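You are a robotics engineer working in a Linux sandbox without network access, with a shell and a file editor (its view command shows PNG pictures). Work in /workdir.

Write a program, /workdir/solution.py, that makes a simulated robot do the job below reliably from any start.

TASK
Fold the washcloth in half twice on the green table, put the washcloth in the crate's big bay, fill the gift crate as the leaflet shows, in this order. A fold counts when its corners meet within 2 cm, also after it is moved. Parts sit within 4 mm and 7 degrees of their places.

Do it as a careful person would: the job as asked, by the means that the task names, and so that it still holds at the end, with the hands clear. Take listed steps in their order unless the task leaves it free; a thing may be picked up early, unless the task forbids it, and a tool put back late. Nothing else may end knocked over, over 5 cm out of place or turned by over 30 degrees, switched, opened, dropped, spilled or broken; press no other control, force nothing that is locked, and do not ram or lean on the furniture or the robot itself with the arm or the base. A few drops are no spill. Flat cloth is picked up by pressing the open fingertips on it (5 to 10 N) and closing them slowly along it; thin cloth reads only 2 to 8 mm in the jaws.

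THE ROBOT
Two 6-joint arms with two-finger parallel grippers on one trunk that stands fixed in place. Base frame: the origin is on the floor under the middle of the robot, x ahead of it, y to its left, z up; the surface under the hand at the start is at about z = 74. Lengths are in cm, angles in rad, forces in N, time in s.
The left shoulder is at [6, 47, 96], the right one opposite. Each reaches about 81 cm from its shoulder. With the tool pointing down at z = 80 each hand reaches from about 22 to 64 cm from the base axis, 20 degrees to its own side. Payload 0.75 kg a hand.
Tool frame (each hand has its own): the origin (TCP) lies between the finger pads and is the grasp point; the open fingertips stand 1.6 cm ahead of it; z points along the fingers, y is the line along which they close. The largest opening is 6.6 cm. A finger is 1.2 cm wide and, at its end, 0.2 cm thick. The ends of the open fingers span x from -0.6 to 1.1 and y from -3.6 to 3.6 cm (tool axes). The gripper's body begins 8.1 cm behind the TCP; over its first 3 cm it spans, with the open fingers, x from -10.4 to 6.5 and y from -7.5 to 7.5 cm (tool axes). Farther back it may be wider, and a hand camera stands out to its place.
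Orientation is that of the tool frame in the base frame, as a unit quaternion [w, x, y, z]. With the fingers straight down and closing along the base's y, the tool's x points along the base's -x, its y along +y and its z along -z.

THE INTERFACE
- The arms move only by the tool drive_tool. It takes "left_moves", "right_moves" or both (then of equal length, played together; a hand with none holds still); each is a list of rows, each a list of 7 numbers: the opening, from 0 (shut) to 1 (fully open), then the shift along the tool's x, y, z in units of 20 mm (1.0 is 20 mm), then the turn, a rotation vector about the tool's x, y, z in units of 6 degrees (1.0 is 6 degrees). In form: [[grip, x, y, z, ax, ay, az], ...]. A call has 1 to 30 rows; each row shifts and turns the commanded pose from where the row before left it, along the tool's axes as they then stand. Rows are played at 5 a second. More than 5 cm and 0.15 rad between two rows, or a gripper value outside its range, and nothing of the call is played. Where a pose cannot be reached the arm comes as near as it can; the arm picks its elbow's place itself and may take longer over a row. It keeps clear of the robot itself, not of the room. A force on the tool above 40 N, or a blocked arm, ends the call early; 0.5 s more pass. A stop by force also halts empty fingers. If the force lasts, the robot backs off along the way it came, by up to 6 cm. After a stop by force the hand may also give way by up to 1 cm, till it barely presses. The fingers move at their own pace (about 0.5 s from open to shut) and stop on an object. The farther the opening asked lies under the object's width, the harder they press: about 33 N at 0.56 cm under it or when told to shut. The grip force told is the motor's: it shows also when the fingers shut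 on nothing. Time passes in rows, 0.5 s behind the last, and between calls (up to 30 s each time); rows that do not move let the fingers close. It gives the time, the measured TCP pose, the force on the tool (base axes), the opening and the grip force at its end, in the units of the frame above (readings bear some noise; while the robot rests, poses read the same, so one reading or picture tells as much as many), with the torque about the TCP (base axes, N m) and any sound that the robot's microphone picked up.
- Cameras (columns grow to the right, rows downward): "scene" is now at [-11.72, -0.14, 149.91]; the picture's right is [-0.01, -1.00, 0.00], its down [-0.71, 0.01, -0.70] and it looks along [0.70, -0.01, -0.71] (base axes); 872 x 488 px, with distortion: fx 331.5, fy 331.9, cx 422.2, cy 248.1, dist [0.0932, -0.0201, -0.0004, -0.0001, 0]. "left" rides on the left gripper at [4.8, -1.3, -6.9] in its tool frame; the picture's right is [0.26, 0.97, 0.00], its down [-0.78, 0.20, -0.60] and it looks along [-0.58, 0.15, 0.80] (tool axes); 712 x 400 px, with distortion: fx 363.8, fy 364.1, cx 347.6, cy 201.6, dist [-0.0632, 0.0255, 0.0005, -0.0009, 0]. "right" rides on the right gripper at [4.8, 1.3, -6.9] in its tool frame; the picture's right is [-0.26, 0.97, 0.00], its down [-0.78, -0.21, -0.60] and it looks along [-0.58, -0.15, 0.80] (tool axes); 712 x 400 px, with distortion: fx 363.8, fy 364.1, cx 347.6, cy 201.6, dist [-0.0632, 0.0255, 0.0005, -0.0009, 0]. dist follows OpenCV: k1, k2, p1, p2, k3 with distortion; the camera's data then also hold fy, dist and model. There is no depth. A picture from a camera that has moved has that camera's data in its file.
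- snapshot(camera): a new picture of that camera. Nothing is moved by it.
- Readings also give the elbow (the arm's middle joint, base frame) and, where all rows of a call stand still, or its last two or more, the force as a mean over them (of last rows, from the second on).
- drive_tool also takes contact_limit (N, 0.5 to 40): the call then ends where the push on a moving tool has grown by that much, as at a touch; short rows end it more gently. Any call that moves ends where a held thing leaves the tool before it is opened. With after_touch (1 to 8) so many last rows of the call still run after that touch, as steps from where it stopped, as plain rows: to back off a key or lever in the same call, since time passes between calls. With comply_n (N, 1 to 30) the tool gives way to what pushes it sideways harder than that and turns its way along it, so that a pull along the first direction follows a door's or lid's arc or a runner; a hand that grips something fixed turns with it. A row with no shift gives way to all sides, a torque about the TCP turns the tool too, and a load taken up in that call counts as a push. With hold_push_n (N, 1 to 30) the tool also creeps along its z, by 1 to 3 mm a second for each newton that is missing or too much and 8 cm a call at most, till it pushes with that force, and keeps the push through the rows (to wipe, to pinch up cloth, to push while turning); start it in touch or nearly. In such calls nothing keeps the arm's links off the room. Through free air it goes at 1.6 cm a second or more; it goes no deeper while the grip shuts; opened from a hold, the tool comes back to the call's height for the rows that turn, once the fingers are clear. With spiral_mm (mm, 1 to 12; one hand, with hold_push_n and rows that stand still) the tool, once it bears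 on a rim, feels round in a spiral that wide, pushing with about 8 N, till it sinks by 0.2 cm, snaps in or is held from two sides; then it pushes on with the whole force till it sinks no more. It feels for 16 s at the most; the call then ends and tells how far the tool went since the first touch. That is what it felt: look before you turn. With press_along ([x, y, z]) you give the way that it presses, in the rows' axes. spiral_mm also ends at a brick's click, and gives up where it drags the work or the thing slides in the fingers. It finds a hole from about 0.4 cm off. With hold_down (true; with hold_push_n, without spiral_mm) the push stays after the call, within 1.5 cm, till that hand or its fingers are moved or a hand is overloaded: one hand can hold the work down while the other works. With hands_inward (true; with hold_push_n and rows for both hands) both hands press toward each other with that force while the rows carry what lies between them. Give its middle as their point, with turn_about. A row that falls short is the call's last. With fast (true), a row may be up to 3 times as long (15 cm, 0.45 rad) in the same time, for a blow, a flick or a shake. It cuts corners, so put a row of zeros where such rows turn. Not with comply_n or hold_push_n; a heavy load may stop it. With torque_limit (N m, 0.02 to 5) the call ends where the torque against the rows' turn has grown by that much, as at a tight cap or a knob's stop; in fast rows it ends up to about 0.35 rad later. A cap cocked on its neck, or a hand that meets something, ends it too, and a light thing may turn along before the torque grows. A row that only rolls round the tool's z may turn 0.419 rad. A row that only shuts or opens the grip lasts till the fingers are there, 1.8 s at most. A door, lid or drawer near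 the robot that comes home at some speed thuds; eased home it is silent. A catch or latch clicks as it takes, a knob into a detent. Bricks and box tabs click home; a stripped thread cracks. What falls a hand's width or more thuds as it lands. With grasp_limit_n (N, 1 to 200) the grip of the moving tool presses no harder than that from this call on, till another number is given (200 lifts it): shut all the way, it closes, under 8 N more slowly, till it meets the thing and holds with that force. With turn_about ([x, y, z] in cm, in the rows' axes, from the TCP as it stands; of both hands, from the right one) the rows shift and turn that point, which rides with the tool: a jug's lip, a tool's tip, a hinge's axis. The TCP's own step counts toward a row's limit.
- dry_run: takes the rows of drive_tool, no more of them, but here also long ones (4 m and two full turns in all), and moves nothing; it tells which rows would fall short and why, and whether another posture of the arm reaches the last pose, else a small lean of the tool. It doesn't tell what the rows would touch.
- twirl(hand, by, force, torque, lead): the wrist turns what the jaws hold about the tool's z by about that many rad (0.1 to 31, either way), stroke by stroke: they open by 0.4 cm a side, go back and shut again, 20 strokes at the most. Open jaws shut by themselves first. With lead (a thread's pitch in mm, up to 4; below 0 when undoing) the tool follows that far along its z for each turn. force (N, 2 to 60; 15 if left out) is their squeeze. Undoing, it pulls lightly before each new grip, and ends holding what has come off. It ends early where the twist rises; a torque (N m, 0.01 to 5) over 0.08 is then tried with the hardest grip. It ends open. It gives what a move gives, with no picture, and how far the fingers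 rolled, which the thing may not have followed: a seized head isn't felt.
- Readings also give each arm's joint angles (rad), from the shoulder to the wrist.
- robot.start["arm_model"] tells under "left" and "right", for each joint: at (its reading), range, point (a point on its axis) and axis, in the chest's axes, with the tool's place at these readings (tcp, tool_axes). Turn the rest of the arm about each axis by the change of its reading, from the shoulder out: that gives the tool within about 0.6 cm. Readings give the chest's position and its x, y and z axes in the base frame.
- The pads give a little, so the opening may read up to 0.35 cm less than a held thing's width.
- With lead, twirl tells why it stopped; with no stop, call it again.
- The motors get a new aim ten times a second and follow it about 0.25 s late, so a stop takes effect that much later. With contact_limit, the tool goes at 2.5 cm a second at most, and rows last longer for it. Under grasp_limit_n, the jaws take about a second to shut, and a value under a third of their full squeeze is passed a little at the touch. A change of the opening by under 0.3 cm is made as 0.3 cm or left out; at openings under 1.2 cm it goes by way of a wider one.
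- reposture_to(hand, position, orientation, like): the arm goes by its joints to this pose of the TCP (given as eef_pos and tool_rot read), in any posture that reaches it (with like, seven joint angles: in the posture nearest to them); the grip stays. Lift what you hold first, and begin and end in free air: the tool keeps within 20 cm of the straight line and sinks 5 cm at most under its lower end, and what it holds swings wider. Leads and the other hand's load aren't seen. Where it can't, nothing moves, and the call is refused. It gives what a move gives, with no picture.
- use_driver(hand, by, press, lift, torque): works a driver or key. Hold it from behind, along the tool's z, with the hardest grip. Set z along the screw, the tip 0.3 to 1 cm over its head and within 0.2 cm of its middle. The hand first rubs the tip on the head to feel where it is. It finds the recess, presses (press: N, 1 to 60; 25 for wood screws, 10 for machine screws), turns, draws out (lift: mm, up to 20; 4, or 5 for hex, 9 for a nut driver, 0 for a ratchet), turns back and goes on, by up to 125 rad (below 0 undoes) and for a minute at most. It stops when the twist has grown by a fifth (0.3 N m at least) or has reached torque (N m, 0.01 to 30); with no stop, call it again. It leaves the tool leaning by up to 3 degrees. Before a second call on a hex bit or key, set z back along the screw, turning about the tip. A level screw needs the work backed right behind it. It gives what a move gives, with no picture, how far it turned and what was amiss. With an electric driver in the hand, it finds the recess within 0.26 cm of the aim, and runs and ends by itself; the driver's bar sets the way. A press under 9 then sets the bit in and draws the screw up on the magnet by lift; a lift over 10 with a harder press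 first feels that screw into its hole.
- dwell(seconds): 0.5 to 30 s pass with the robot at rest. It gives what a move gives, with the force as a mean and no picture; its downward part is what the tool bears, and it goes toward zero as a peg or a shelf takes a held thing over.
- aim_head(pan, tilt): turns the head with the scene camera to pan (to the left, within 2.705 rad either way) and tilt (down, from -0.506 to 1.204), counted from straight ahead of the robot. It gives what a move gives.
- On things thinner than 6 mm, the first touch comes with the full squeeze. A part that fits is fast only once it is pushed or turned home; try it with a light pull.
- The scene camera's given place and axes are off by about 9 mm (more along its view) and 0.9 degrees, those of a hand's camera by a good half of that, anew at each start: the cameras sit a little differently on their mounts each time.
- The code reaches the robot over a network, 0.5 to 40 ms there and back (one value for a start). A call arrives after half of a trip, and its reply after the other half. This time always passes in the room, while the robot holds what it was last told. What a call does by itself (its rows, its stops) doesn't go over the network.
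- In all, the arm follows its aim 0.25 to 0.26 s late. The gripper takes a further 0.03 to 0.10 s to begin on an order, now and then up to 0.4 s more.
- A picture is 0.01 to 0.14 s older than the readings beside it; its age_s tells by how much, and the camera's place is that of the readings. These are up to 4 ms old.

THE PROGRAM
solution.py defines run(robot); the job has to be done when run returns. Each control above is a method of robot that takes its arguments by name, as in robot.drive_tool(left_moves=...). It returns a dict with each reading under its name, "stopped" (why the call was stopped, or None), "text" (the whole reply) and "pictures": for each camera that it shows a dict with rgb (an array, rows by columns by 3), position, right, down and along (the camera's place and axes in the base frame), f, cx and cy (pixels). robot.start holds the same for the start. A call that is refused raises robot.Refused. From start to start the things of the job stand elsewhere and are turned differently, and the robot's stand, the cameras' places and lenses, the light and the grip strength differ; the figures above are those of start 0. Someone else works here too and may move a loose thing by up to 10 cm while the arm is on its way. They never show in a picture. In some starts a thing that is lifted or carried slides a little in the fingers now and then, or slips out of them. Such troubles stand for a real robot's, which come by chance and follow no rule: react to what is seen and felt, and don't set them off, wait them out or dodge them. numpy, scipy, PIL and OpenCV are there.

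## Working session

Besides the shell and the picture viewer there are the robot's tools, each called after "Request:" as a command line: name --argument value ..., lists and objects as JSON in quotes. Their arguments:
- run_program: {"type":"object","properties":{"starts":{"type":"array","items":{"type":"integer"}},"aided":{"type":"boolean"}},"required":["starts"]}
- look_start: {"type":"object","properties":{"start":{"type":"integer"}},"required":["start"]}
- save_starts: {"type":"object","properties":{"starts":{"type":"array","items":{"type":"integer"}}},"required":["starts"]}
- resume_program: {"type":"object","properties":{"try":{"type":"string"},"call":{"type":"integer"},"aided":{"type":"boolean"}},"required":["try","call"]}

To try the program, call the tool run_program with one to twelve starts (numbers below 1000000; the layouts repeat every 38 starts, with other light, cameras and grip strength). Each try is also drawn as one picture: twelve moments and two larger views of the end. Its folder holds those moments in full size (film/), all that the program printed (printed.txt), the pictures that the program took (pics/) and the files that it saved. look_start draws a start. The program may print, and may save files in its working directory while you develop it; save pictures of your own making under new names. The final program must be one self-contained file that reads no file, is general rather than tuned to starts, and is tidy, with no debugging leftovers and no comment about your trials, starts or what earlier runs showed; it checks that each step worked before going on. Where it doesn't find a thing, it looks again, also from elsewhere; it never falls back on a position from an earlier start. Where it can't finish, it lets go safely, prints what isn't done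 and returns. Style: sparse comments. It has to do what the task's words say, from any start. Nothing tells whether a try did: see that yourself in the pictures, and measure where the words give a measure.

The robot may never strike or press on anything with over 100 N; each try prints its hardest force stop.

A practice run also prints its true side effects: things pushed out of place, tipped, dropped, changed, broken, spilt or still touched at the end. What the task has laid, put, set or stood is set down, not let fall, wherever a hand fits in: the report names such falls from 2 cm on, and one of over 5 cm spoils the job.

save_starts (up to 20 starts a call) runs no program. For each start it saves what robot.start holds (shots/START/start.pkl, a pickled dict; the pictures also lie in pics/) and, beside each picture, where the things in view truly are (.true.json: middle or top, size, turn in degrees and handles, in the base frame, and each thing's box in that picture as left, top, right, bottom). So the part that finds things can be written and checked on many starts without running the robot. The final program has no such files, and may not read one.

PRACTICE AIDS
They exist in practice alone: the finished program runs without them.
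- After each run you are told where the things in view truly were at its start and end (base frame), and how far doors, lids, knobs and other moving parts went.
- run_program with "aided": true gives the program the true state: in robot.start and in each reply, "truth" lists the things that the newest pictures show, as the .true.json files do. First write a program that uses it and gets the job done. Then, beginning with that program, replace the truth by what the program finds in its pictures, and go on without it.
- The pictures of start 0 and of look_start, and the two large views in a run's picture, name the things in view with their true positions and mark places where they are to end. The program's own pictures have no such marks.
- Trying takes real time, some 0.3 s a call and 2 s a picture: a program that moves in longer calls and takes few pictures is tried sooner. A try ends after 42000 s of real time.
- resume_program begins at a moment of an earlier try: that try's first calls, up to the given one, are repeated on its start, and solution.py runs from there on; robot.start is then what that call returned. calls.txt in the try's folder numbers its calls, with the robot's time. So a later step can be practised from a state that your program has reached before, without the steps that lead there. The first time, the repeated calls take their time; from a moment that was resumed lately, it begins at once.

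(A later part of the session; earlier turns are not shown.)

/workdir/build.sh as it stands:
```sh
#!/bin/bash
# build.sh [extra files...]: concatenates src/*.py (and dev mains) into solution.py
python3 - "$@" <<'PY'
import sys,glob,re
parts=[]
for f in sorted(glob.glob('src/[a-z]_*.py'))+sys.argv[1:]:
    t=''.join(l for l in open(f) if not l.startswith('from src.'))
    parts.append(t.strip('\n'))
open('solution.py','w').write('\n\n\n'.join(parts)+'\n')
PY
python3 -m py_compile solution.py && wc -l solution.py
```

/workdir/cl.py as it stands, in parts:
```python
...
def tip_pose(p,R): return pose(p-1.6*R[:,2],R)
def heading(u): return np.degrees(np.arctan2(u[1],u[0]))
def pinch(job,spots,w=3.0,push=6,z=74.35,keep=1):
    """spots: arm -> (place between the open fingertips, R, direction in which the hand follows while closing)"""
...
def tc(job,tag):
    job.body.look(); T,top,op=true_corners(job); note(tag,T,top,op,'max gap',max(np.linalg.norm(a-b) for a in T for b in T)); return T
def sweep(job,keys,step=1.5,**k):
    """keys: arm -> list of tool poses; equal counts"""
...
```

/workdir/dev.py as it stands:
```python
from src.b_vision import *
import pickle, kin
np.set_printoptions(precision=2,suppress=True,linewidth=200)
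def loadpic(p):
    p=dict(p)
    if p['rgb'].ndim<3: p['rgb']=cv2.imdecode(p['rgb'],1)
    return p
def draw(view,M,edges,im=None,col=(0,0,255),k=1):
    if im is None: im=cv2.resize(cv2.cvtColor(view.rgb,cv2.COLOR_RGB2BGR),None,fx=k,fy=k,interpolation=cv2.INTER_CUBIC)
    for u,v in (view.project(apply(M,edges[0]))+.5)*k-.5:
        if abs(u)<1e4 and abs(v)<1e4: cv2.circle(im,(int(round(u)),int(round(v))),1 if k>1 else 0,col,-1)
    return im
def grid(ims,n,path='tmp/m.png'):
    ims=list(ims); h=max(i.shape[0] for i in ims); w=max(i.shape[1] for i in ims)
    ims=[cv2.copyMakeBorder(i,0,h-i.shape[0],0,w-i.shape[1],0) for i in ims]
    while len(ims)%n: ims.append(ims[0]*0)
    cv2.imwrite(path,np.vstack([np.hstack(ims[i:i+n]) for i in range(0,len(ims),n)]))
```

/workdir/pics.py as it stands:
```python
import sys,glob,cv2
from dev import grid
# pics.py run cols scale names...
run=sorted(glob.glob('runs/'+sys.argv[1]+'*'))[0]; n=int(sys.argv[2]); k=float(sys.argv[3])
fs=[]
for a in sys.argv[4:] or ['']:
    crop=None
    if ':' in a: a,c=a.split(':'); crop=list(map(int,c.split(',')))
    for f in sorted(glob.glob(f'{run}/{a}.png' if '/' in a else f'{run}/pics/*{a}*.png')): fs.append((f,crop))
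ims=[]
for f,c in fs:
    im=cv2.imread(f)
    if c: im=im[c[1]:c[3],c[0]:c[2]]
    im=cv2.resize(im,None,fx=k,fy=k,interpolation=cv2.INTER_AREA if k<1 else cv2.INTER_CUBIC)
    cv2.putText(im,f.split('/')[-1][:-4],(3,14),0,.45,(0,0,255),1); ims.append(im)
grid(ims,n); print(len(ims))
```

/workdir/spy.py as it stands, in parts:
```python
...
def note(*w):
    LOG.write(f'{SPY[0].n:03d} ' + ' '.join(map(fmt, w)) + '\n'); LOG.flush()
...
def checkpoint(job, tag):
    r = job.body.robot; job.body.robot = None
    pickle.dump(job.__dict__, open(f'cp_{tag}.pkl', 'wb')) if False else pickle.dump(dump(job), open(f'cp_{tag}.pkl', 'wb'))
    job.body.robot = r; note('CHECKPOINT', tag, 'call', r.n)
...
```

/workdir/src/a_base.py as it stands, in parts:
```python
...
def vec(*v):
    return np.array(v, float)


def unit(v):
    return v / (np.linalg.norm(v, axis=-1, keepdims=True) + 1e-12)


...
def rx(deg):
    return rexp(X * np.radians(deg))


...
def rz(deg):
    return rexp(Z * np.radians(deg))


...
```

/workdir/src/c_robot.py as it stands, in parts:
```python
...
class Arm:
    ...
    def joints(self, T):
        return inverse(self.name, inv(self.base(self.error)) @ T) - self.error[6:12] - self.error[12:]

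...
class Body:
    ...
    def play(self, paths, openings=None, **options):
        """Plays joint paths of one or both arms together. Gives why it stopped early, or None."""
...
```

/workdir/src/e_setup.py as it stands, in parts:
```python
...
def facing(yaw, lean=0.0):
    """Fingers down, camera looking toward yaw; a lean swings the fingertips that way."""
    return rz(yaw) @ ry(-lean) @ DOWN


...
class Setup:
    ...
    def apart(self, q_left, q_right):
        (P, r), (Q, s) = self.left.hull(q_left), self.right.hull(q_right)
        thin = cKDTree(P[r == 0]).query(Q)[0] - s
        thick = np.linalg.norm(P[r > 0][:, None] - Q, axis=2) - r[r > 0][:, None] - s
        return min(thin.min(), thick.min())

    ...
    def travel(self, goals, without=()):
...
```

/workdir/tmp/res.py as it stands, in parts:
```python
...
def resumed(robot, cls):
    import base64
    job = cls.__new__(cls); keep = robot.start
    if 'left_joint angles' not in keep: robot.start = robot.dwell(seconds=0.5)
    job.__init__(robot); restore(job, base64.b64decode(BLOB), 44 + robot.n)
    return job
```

Request:
resume_program --try "runs/018_start5" --call 44 --aided true

```text
start 5: the program ran to its end; ended at 95 s after 32 calls; force stops 0; side effects: face cloth is still touched; picture: runs/023_start5/film.png
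truly, at the start (base frame, cm): washcloth middle [46.5, 0.1, 74.4], its own corners [[31.6, 14.8, 74.3], [31.6, -14.6, 74.3], [60.8, -14.4, 74.4], [61.4, 14.6, 74.3]], 99% lying open; green table top [65.5, -8.0, 74.0], turned -90.0 degrees; crate's big bay top [38.3, -28.3, 74.6], turned -90.0 degrees; long divider middle [40.1, 31.7, 76.5], turned -64.0 degrees; short divider middle [34.6, 32.6, 76.5], turned -64.0 degrees; short divider middle [30.6, 30.7, 76.5], turned -64.0 degrees; gift card middle [37.2, 22.3, 77.2], turned -64.0 degrees; bath oil bottle middle [67.8, -32.3, 78.9], turned -82.0 degrees; bath foam bottle middle [69.7, -42.9, 78.9], turned 36.0 degrees; bath salt jar middle [53.9, -19.5, 77.7], turned -65.0 degrees; body scrub jar middle [54.1, -43.2, 77.7], turned 61.0 degrees; body butter jar middle [64.9, -18.2, 77.2], turned -180.0 degrees; clay mask jar middle [53.9, -28.8, 77.2], turned -22.0 degrees; divider rack middle [36.0, 29.8, 74.7], turned -64.0 degrees; gift crate middle [38.0, -35.0, 76.6], turned -90.0 degrees
truly, at the end (base frame, cm): washcloth middle [36.3, -3.4, 75.5], its own corners [[42.5, 3.4, 75.4], [41.8, 6.0, 74.3], [38.2, 2.2, 74.3], [43.4, 2.4, 75.6]], 27% lying open; green table top [65.5, -8.0, 74.0], turned -90.0 degrees; crate's big bay top [38.3, -28.3, 74.6], turned -90.0 degrees; long divider middle [40.1, 31.7, 76.5], turned -64.0 degrees; short divider middle [34.6, 32.6, 76.5], turned -64.0 degrees; short divider middle [30.6, 30.7, 76.5], turned -64.0 degrees; gift card middle [37.2, 22.3, 77.2], turned -64.0 degrees; bath oil bottle middle [67.8, -32.3, 78.9], turned -82.0 degrees; bath foam bottle middle [69.7, -42.9, 78.9], turned 36.0 degrees; bath salt jar middle [53.9, -19.5, 77.7], turned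 -65.0 degrees; body scrub jar middle [54.1, -43.2, 77.7], turned 61.0 degrees; body butter jar middle [64.9, -18.2, 77.2], turned -180.0 degrees; clay mask jar middle [53.9, -28.8, 77.2], turned -22.0 degrees; divider rack middle [36.0, 29.8, 74.7], turned -64.0 degrees; gift crate middle [38.0, -35.0, 76.6], turned -90.0 degrees; gift leaflet middle [81.0, 2.7, 87.3], turned -92.0 degrees
```

```bash
cd /workdir; cat runs/023_start5/log.txt | cut -c1-430;  python3 pics.py 023 4 0.75 left:140,0,570,300
```

```text
045 start [[ 44.7  14.4  74.3] [ 43.4 -15.2  74.4] [ 43.8 -15.1  75. ] [ 45.2  14.5  74.9]] 75.30 0.52 max gap 29.76
045 ({'name': 'washcloth', 'centre': [37.6, -0.2, 74.6], 'corners': [[29.2, -14.5, 74.3], [43.8, -15.1, 75.0], [45.2, 14.5, 74.9], [30.4, 14.7, 75.2]], 'top_z': 75.3, 'own_corners': [[44.7, 14.4, 74.3], [43.4, -15.2, 74.4], [43.8, -15.1, 75.0], [45.2, 14.5, 74.9]], 'lies_open': 0.52})
046 room (3.00)
050 down (([0.04 0.17 0.07] [-0.7  0.6  2. ]))
051 push (([ 0.06  0.2  -0.21] [-2.6 -5.8  8.9]))
052 shut (([ 0.06  0.4  -0.22] [-3.8 -5.8  9. ] 1.01))
053 up (([-0.12 -0.04  1.43] [ 1.7  3.1 -2.2] 0.97))
055 pinched [[ 44.1  13.   74.3] [ 43.2 -14.   74.4] [ 43.4 -13.6  74.9] [ 44.7  13.1  74.9]] 77.90 0.44 max gap 27.15
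056 sweep (0) None (([37.12  0.42 91.86] 0.97))
057 hang [[43.6  1.7 79. ] [43.9  0.2 76.3] [44.3 -0.6 78.4] [43.6  3.2 79.4]] 93.50 0.11 max gap 4.32
058 CHECKPOINT hang call 58
059 sweep (1) None (([35.89 12.36 90.1 ] 0.97))
060 hang [[42.1 14.8 77.2] [42.  14.5 74.3] [41.5 12.3 75.8] [43.1 15.2 78.4]] 91.80 0.11 max gap 4.30
062 sweep (0) None (([36.07 -0.63 85.24] 0.97))
063 touch [[42.6  6.3 75.1] [42.7  8.1 74.3] [44.1  4.  74.3] [43.5  5.6 75.5]] 86.90 0.18 max gap 4.33
065 sweep (0) None (([36.22 -9.3  75.9 ] 0.97))
066 laid [[42.5  3.7 75.6] [42.3  5.8 74.3] [44.5  2.2 74.3] [43.4  2.9 76.1]] 77.80 0.28 max gap 4.22
068 sweep (0) None (([35.9  12.34 90.11] 0.94))
069 hang [[41.2 14.  77. ] [39.4 13.2 74.3] [39.2 10.5 75.1] [41.7 14.2 78.5]] 91.60 0.13 max gap 5.61
071 sweep (0) None (([36.1  -0.56 85.  ] 0.94))
072 touch [[42.4  7.5 75.3] [40.6  8.7 74.3] [38.   6.2 74.4] [43.1  6.4 75.7]] 86.50 0.20 max gap 5.27
074 sweep (0) None (([36.11 -9.37 75.89] 0.94))
075 laid [[42.5  3.4 75.4] [41.8  6.  74.3] [38.2  2.2 74.3] [43.4  2.4 75.6]] 77.60 0.27 max gap 5.36
076 CHECKPOINT laid call 76
7
```

View /workdir/tmp/m.png

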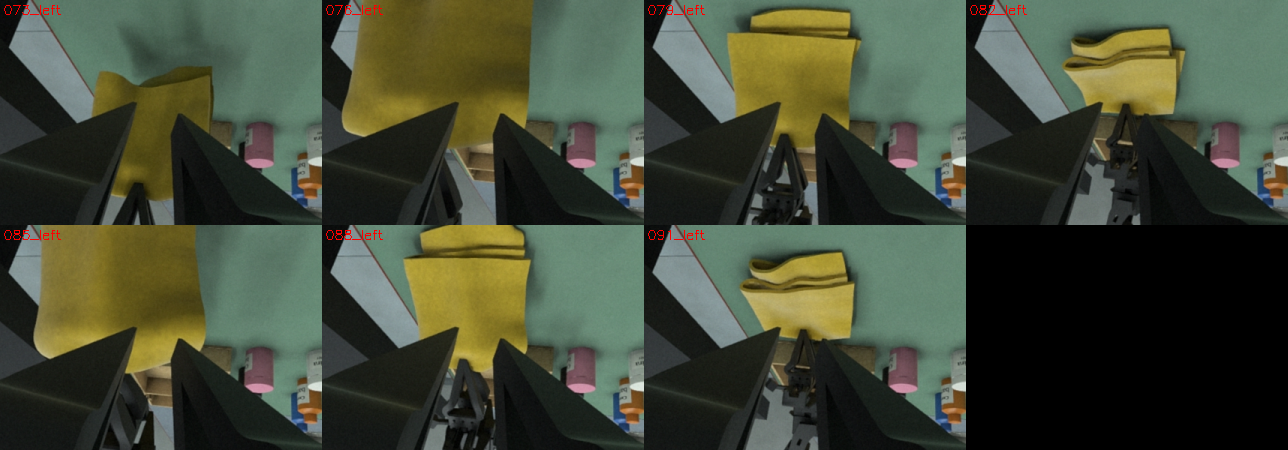

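```bash
cd /workdir
cat > m13.py <<'E'
@guarded
def run(robot):
    job=resumed(robot,Setup); b=job.body; w=job.world; L,R=job.arms
    T=tc(job,'start'); o=5.0; K=np.array(robot.truth['washcloth'][0]['corners'])[:,:2]
    far=(T[2]+T[3])[:2]/2; near=(K[0]+K[3])/2; u=unit(far-near); yaw=heading(u); n=vec(-u[1],u[0]); note('yaw',yaw)
    far=far-2.3*u+.3*n; near=near+2.0*u+.3*n; gap=np.linalg.norm(far-near); c=(far+near)/2
    Rs={R:facing(yaw,3),L:facing(yaw,36)}
    for a in (L,R): a.opening=o
    note('apart',job.apart(L.joints(tip_pose(vec(*near,75),Rs[L])),R.joints(tip_pose(vec(*far,75),Rs[R]))),gap,far,near)
    job.travel({R:tip_pose(vec(*far,82)-8*Y,Rs[R]),L:tip_pose(vec(*near,82)+10*Y+X,Rs[L])})
    sweep(job,{R:[tip_pose(vec(*far,77),Rs[R])],L:[tip_pose(vec(*near,77.4),Rs[L])]},3)
    G=pinch(job,{R:(far,Rs[R],(0,0)),L:(near,Rs[L],(0,0))},o,6,z=74.6)
    tc(job,'pinched')
    def at(*v): return {a:[tip_pose(vec(x,y,74.3+h)+rz(-psi)@X*(-a.side*gap/2),rz(-psi)@rx(tl if a is L else tr)@facing(0,36 if a is L else 3)) for x,y,h,psi,tl,tr in v] for a in (L,R)}
    sweep(job,at((*c,6,0,0,0),(c[0],c[1],16.5,0,10,10)),2.0); tc(job,'hang')
    checkpoint(job,'hang')
    sweep(job,at((37.5,8,15.5,10,22,25)),2.0); tc(job,'hang')
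    sweep(job,at((37.5,-1,11,10,15,25))); tc(job,'touch')
    sweep(job,at((37.5,-9.5,1.5,5,8,25))); tc(job,'laid')
    b.play({a:[a.aim]*2 for a in G},{a:[2.8] for a in G}); tc(job,'open')
    checkpoint(job,'fold2')
E
./build.sh spy.py tmp/res.py cl.py m13.py
```

```text
1141 solution.py
```

Request:
resume_program --try "runs/018_start5" --call 44 --aided true

```text
start 5: the program ran to its end; ended at 88 s after 24 calls; force stops 0; side effects: face cloth is still touched; picture: runs/024_start5/film.png
truly, at the start (base frame, cm): washcloth middle [46.5, 0.1, 74.4], its own corners [[31.6, 14.8, 74.3], [31.6, -14.6, 74.3], [60.8, -14.4, 74.4], [61.4, 14.6, 74.3]], 99% lying open; green table top [65.5, -8.0, 74.0], turned -90.0 degrees; crate's big bay top [38.3, -28.3, 74.6], turned -90.0 degrees; long divider middle [40.1, 31.7, 76.5], turned -64.0 degrees; short divider middle [34.6, 32.6, 76.5], turned -64.0 degrees; short divider middle [30.6, 30.7, 76.5], turned -64.0 degrees; gift card middle [37.2, 22.3, 77.2], turned -64.0 degrees; bath oil bottle middle [67.8, -32.3, 78.9], turned -82.0 degrees; bath foam bottle middle [69.7, -42.9, 78.9], turned 36.0 degrees; bath salt jar middle [53.9, -19.5, 77.7], turned -65.0 degrees; body scrub jar middle [54.1, -43.2, 77.7], turned 61.0 degrees; body butter jar middle [64.9, -18.2, 77.2], turned -180.0 degrees; clay mask jar middle [53.9, -28.8, 77.2], turned -22.0 degrees; divider rack middle [36.0, 29.8, 74.7], turned -64.0 degrees; gift crate middle [38.0, -35.0, 76.6], turned -90.0 degrees
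truly, at the end (base frame, cm): washcloth middle [38.5, -3.9, 75.3], its own corners [[46.4, 2.1, 75.1], [43.9, 4.7, 74.3], [45.3, 1.0, 74.3], [47.3, 1.6, 75.5]], 28% lying open; green table top [65.5, -8.0, 74.0], turned -90.0 degrees; crate's big bay top [38.3, -28.3, 74.6], turned -90.0 degrees; long divider middle [40.1, 31.7, 76.5], turned -64.0 degrees; short divider middle [34.6, 32.6, 76.5], turned -64.0 degrees; gift card middle [37.2, 22.3, 77.2], turned -64.0 degrees; bath oil bottle middle [67.8, -32.3, 78.9], turned -82.0 degrees; bath foam bottle middle [69.7, -42.9, 78.9], turned 36.0 degrees; bath salt jar middle [53.9, -19.5, 77.7], turned -65.0 degrees; body scrub jar middle [54.1, -43.2, 77.7], turned 61.0 degrees; body butter jar middle [64.9, -18.2, 77.2], turned -180.0 degrees; clay mask jar middle [53.9, -28.8, 77.2], turned -22.0 degrees; gift crate middle [38.0, -35.0, 76.6], turned -90.0 degrees; divider rack middle [36.0, 29.8, 74.7], turned -64.0 degrees; gift leaflet middle [81.0, 2.7, 87.3], turned -92.0 degrees
```

```bash
cd /workdir; cat runs/024_start5/log.txt | cut -c1-230; python3 pics.py 024 4 0.97 scene:260,130,590,330
```

```text
045 start [[ 44.7  14.4  74.3] [ 43.4 -15.2  74.4] [ 43.8 -15.1  75. ] [ 45.2  14.5  74.9]] 75.30 0.52 max gap 29.76
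045 yaw -1.56
045 apart 2.56 10.41 [42.21  0.06] [31.81  0.35]
047 sweep (0 0) None (([41.94  0.06 77.08] 4.95) ([31.67  0.21 77.53] 4.99))
047 room (3.00 3.00)
052 down (([-0.05  0.09  0.22] [-0.8 -2.1  3. ]) ([ 0.07 -0.01 -0.01] [-0.9  3.5  3.5]))
053 push (([ 0.06  0.2  -0.1 ] [-5.9 -7.7  9. ]) ([ 0.27 -0.28 -0.11] [-1.6  4.8  6.1]))
054 shut (([ 0.04  0.38 -0.14] [3.  2.5 9.4] 0.94) ([ 0.74 -0.8  -0.11] [-2.2  1.4  9.2] 1.29))
055 up (([0.08 0.06 1.9 ] [ 2.3  5.2 -3.2] 0.94) ([0.66 0.05 1.55] [-0.2 -1.6 -2.5] 0.86))
058 pinched [[ 44.7  12.3  74.3] [ 44.9 -13.1  74.4] [ 45.3 -12.6  74.9] [ 45.1  12.4  74.9]] 78.40 0.44 max gap 25.51
059 sweep (0 0) None (([32.    0.25 90.7 ] 0.86) ([41.87  0.27 90.51] 0.94))
060 hang [[45.3  0.2 78.5] [43.2 -0.9 75.2] [44.3 -1.7 77.5] [45.9  1.  79.4]] 92.10 0.11 max gap 5.34
060 CHECKPOINT hang call 60
061 sweep (0 0) None (([32.47  8.69 89.74] 0.82) ([42.24  7.25 89.79] 0.94))
062 hang [[45.8  7.9 77.8] [43.9  7.6 74.4] [44.9  6.6 76.5] [46.9  8.5 79.2]] 91.40 0.10 max gap 5.73
063 sweep (0 0) None (([32.62 -0.12 85.25] 0.82) ([42.35 -1.65 85.13] 0.94))
064 touch [[46.2  3.7 74.6] [43.7  6.5 74.3] [45.1  2.6 74.3] [47.2  3.3 75.4]] 86.80 0.15 max gap 4.87
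065 sweep (1 0) None (([32.79 -8.99 76.45] 0.82) ([42.58 -9.79 76.05] 0.94))
066 laid [[46.4  2.1 75.1] [43.8  4.7 74.3] [45.3  1.  74.3] [47.2  1.6 75.5]] 77.70 0.26 max gap 4.75
068 open [[46.4  2.1 75.1] [43.9  4.7 74.3] [45.3  1.  74.3] [47.3  1.6 75.5]] 77.40 0.28 max gap 4.75
068 CHECKPOINT fold2 call 68
8
```

View /workdir/tmp/m.png

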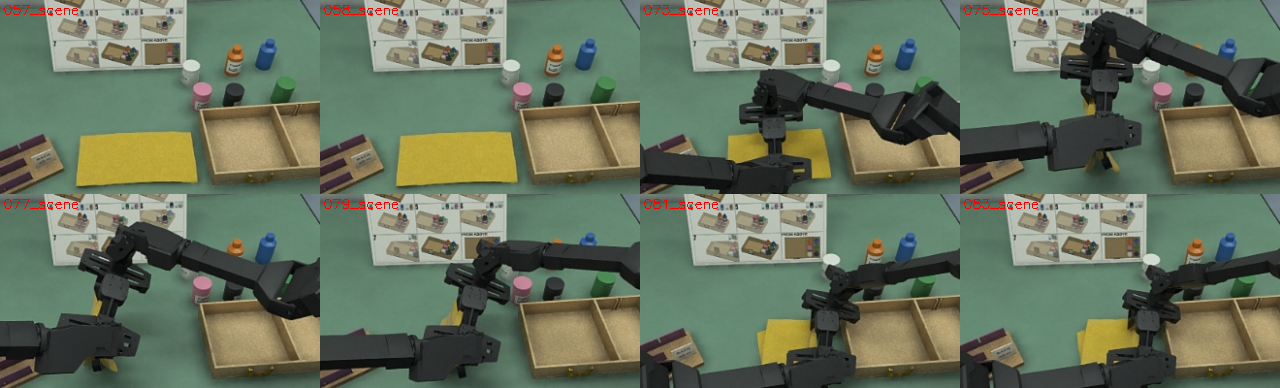

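```bash
cd /workdir; ls; wc -l src/*.py *.py
```

```text
__pycache__
build.sh
build0.sh
cl.py
dev.py
kin.py
lib0.py
m1.py
m10.py
m11.py
m12.py
m13.py
m2.py
m3.py
m4.py
m5.py
m6.py
m7.py
m8.py
m9.py
m_cal.py
m_fr.py
pics
pics.py
res.sh
runs
sheet.py
shots
solution.py
spy.py
src
start0
t1.py
t10.py
t11.py
t12.py
t13.py
t14.py
t15.py
t16.py
t17.py
t18.py
t19.py
t2.py
t3.py
t4.py
t5.py
t6.py
t7.py
t8.py
t9.py
tmp
truth.py
    68 src/a_base.py
   305 src/b_vision.py
   281 src/c_robot.py
   207 src/d_world.py
   108 src/e_setup.py
    84 cl.py
    17 dev.py
    24 kin.py
    41 lib0.py
    16 m1.py
    18 m10.py
    13 m11.py
    18 m12.py
    21 m13.py
    41 m2.py
    21 m3.py
    23 m4.py
    13 m5.py
    31 m6.py
    29 m7.py
    26 m8.py
    19 m9.py
    29 m_cal.py
    28 m_fr.py
    16 pics.py
     9 sheet.py
  1141 solution.py
    56 spy.py
    31 t1.py
    13 t10.py
    11 t11.py
    29 t12.py
    11 t13.py
    13 t14.py
    17 t15.py
    22 t16.py
    24 t17.py
    16 t18.py
     8 t19.py
    34 t2.py
    22 t3.py
    32 t4.py
    35 t5.py
    14 t6.py
    25 t7.py
    75 t8.py
    16 t9.py
     9 truth.py
  3160 total
```

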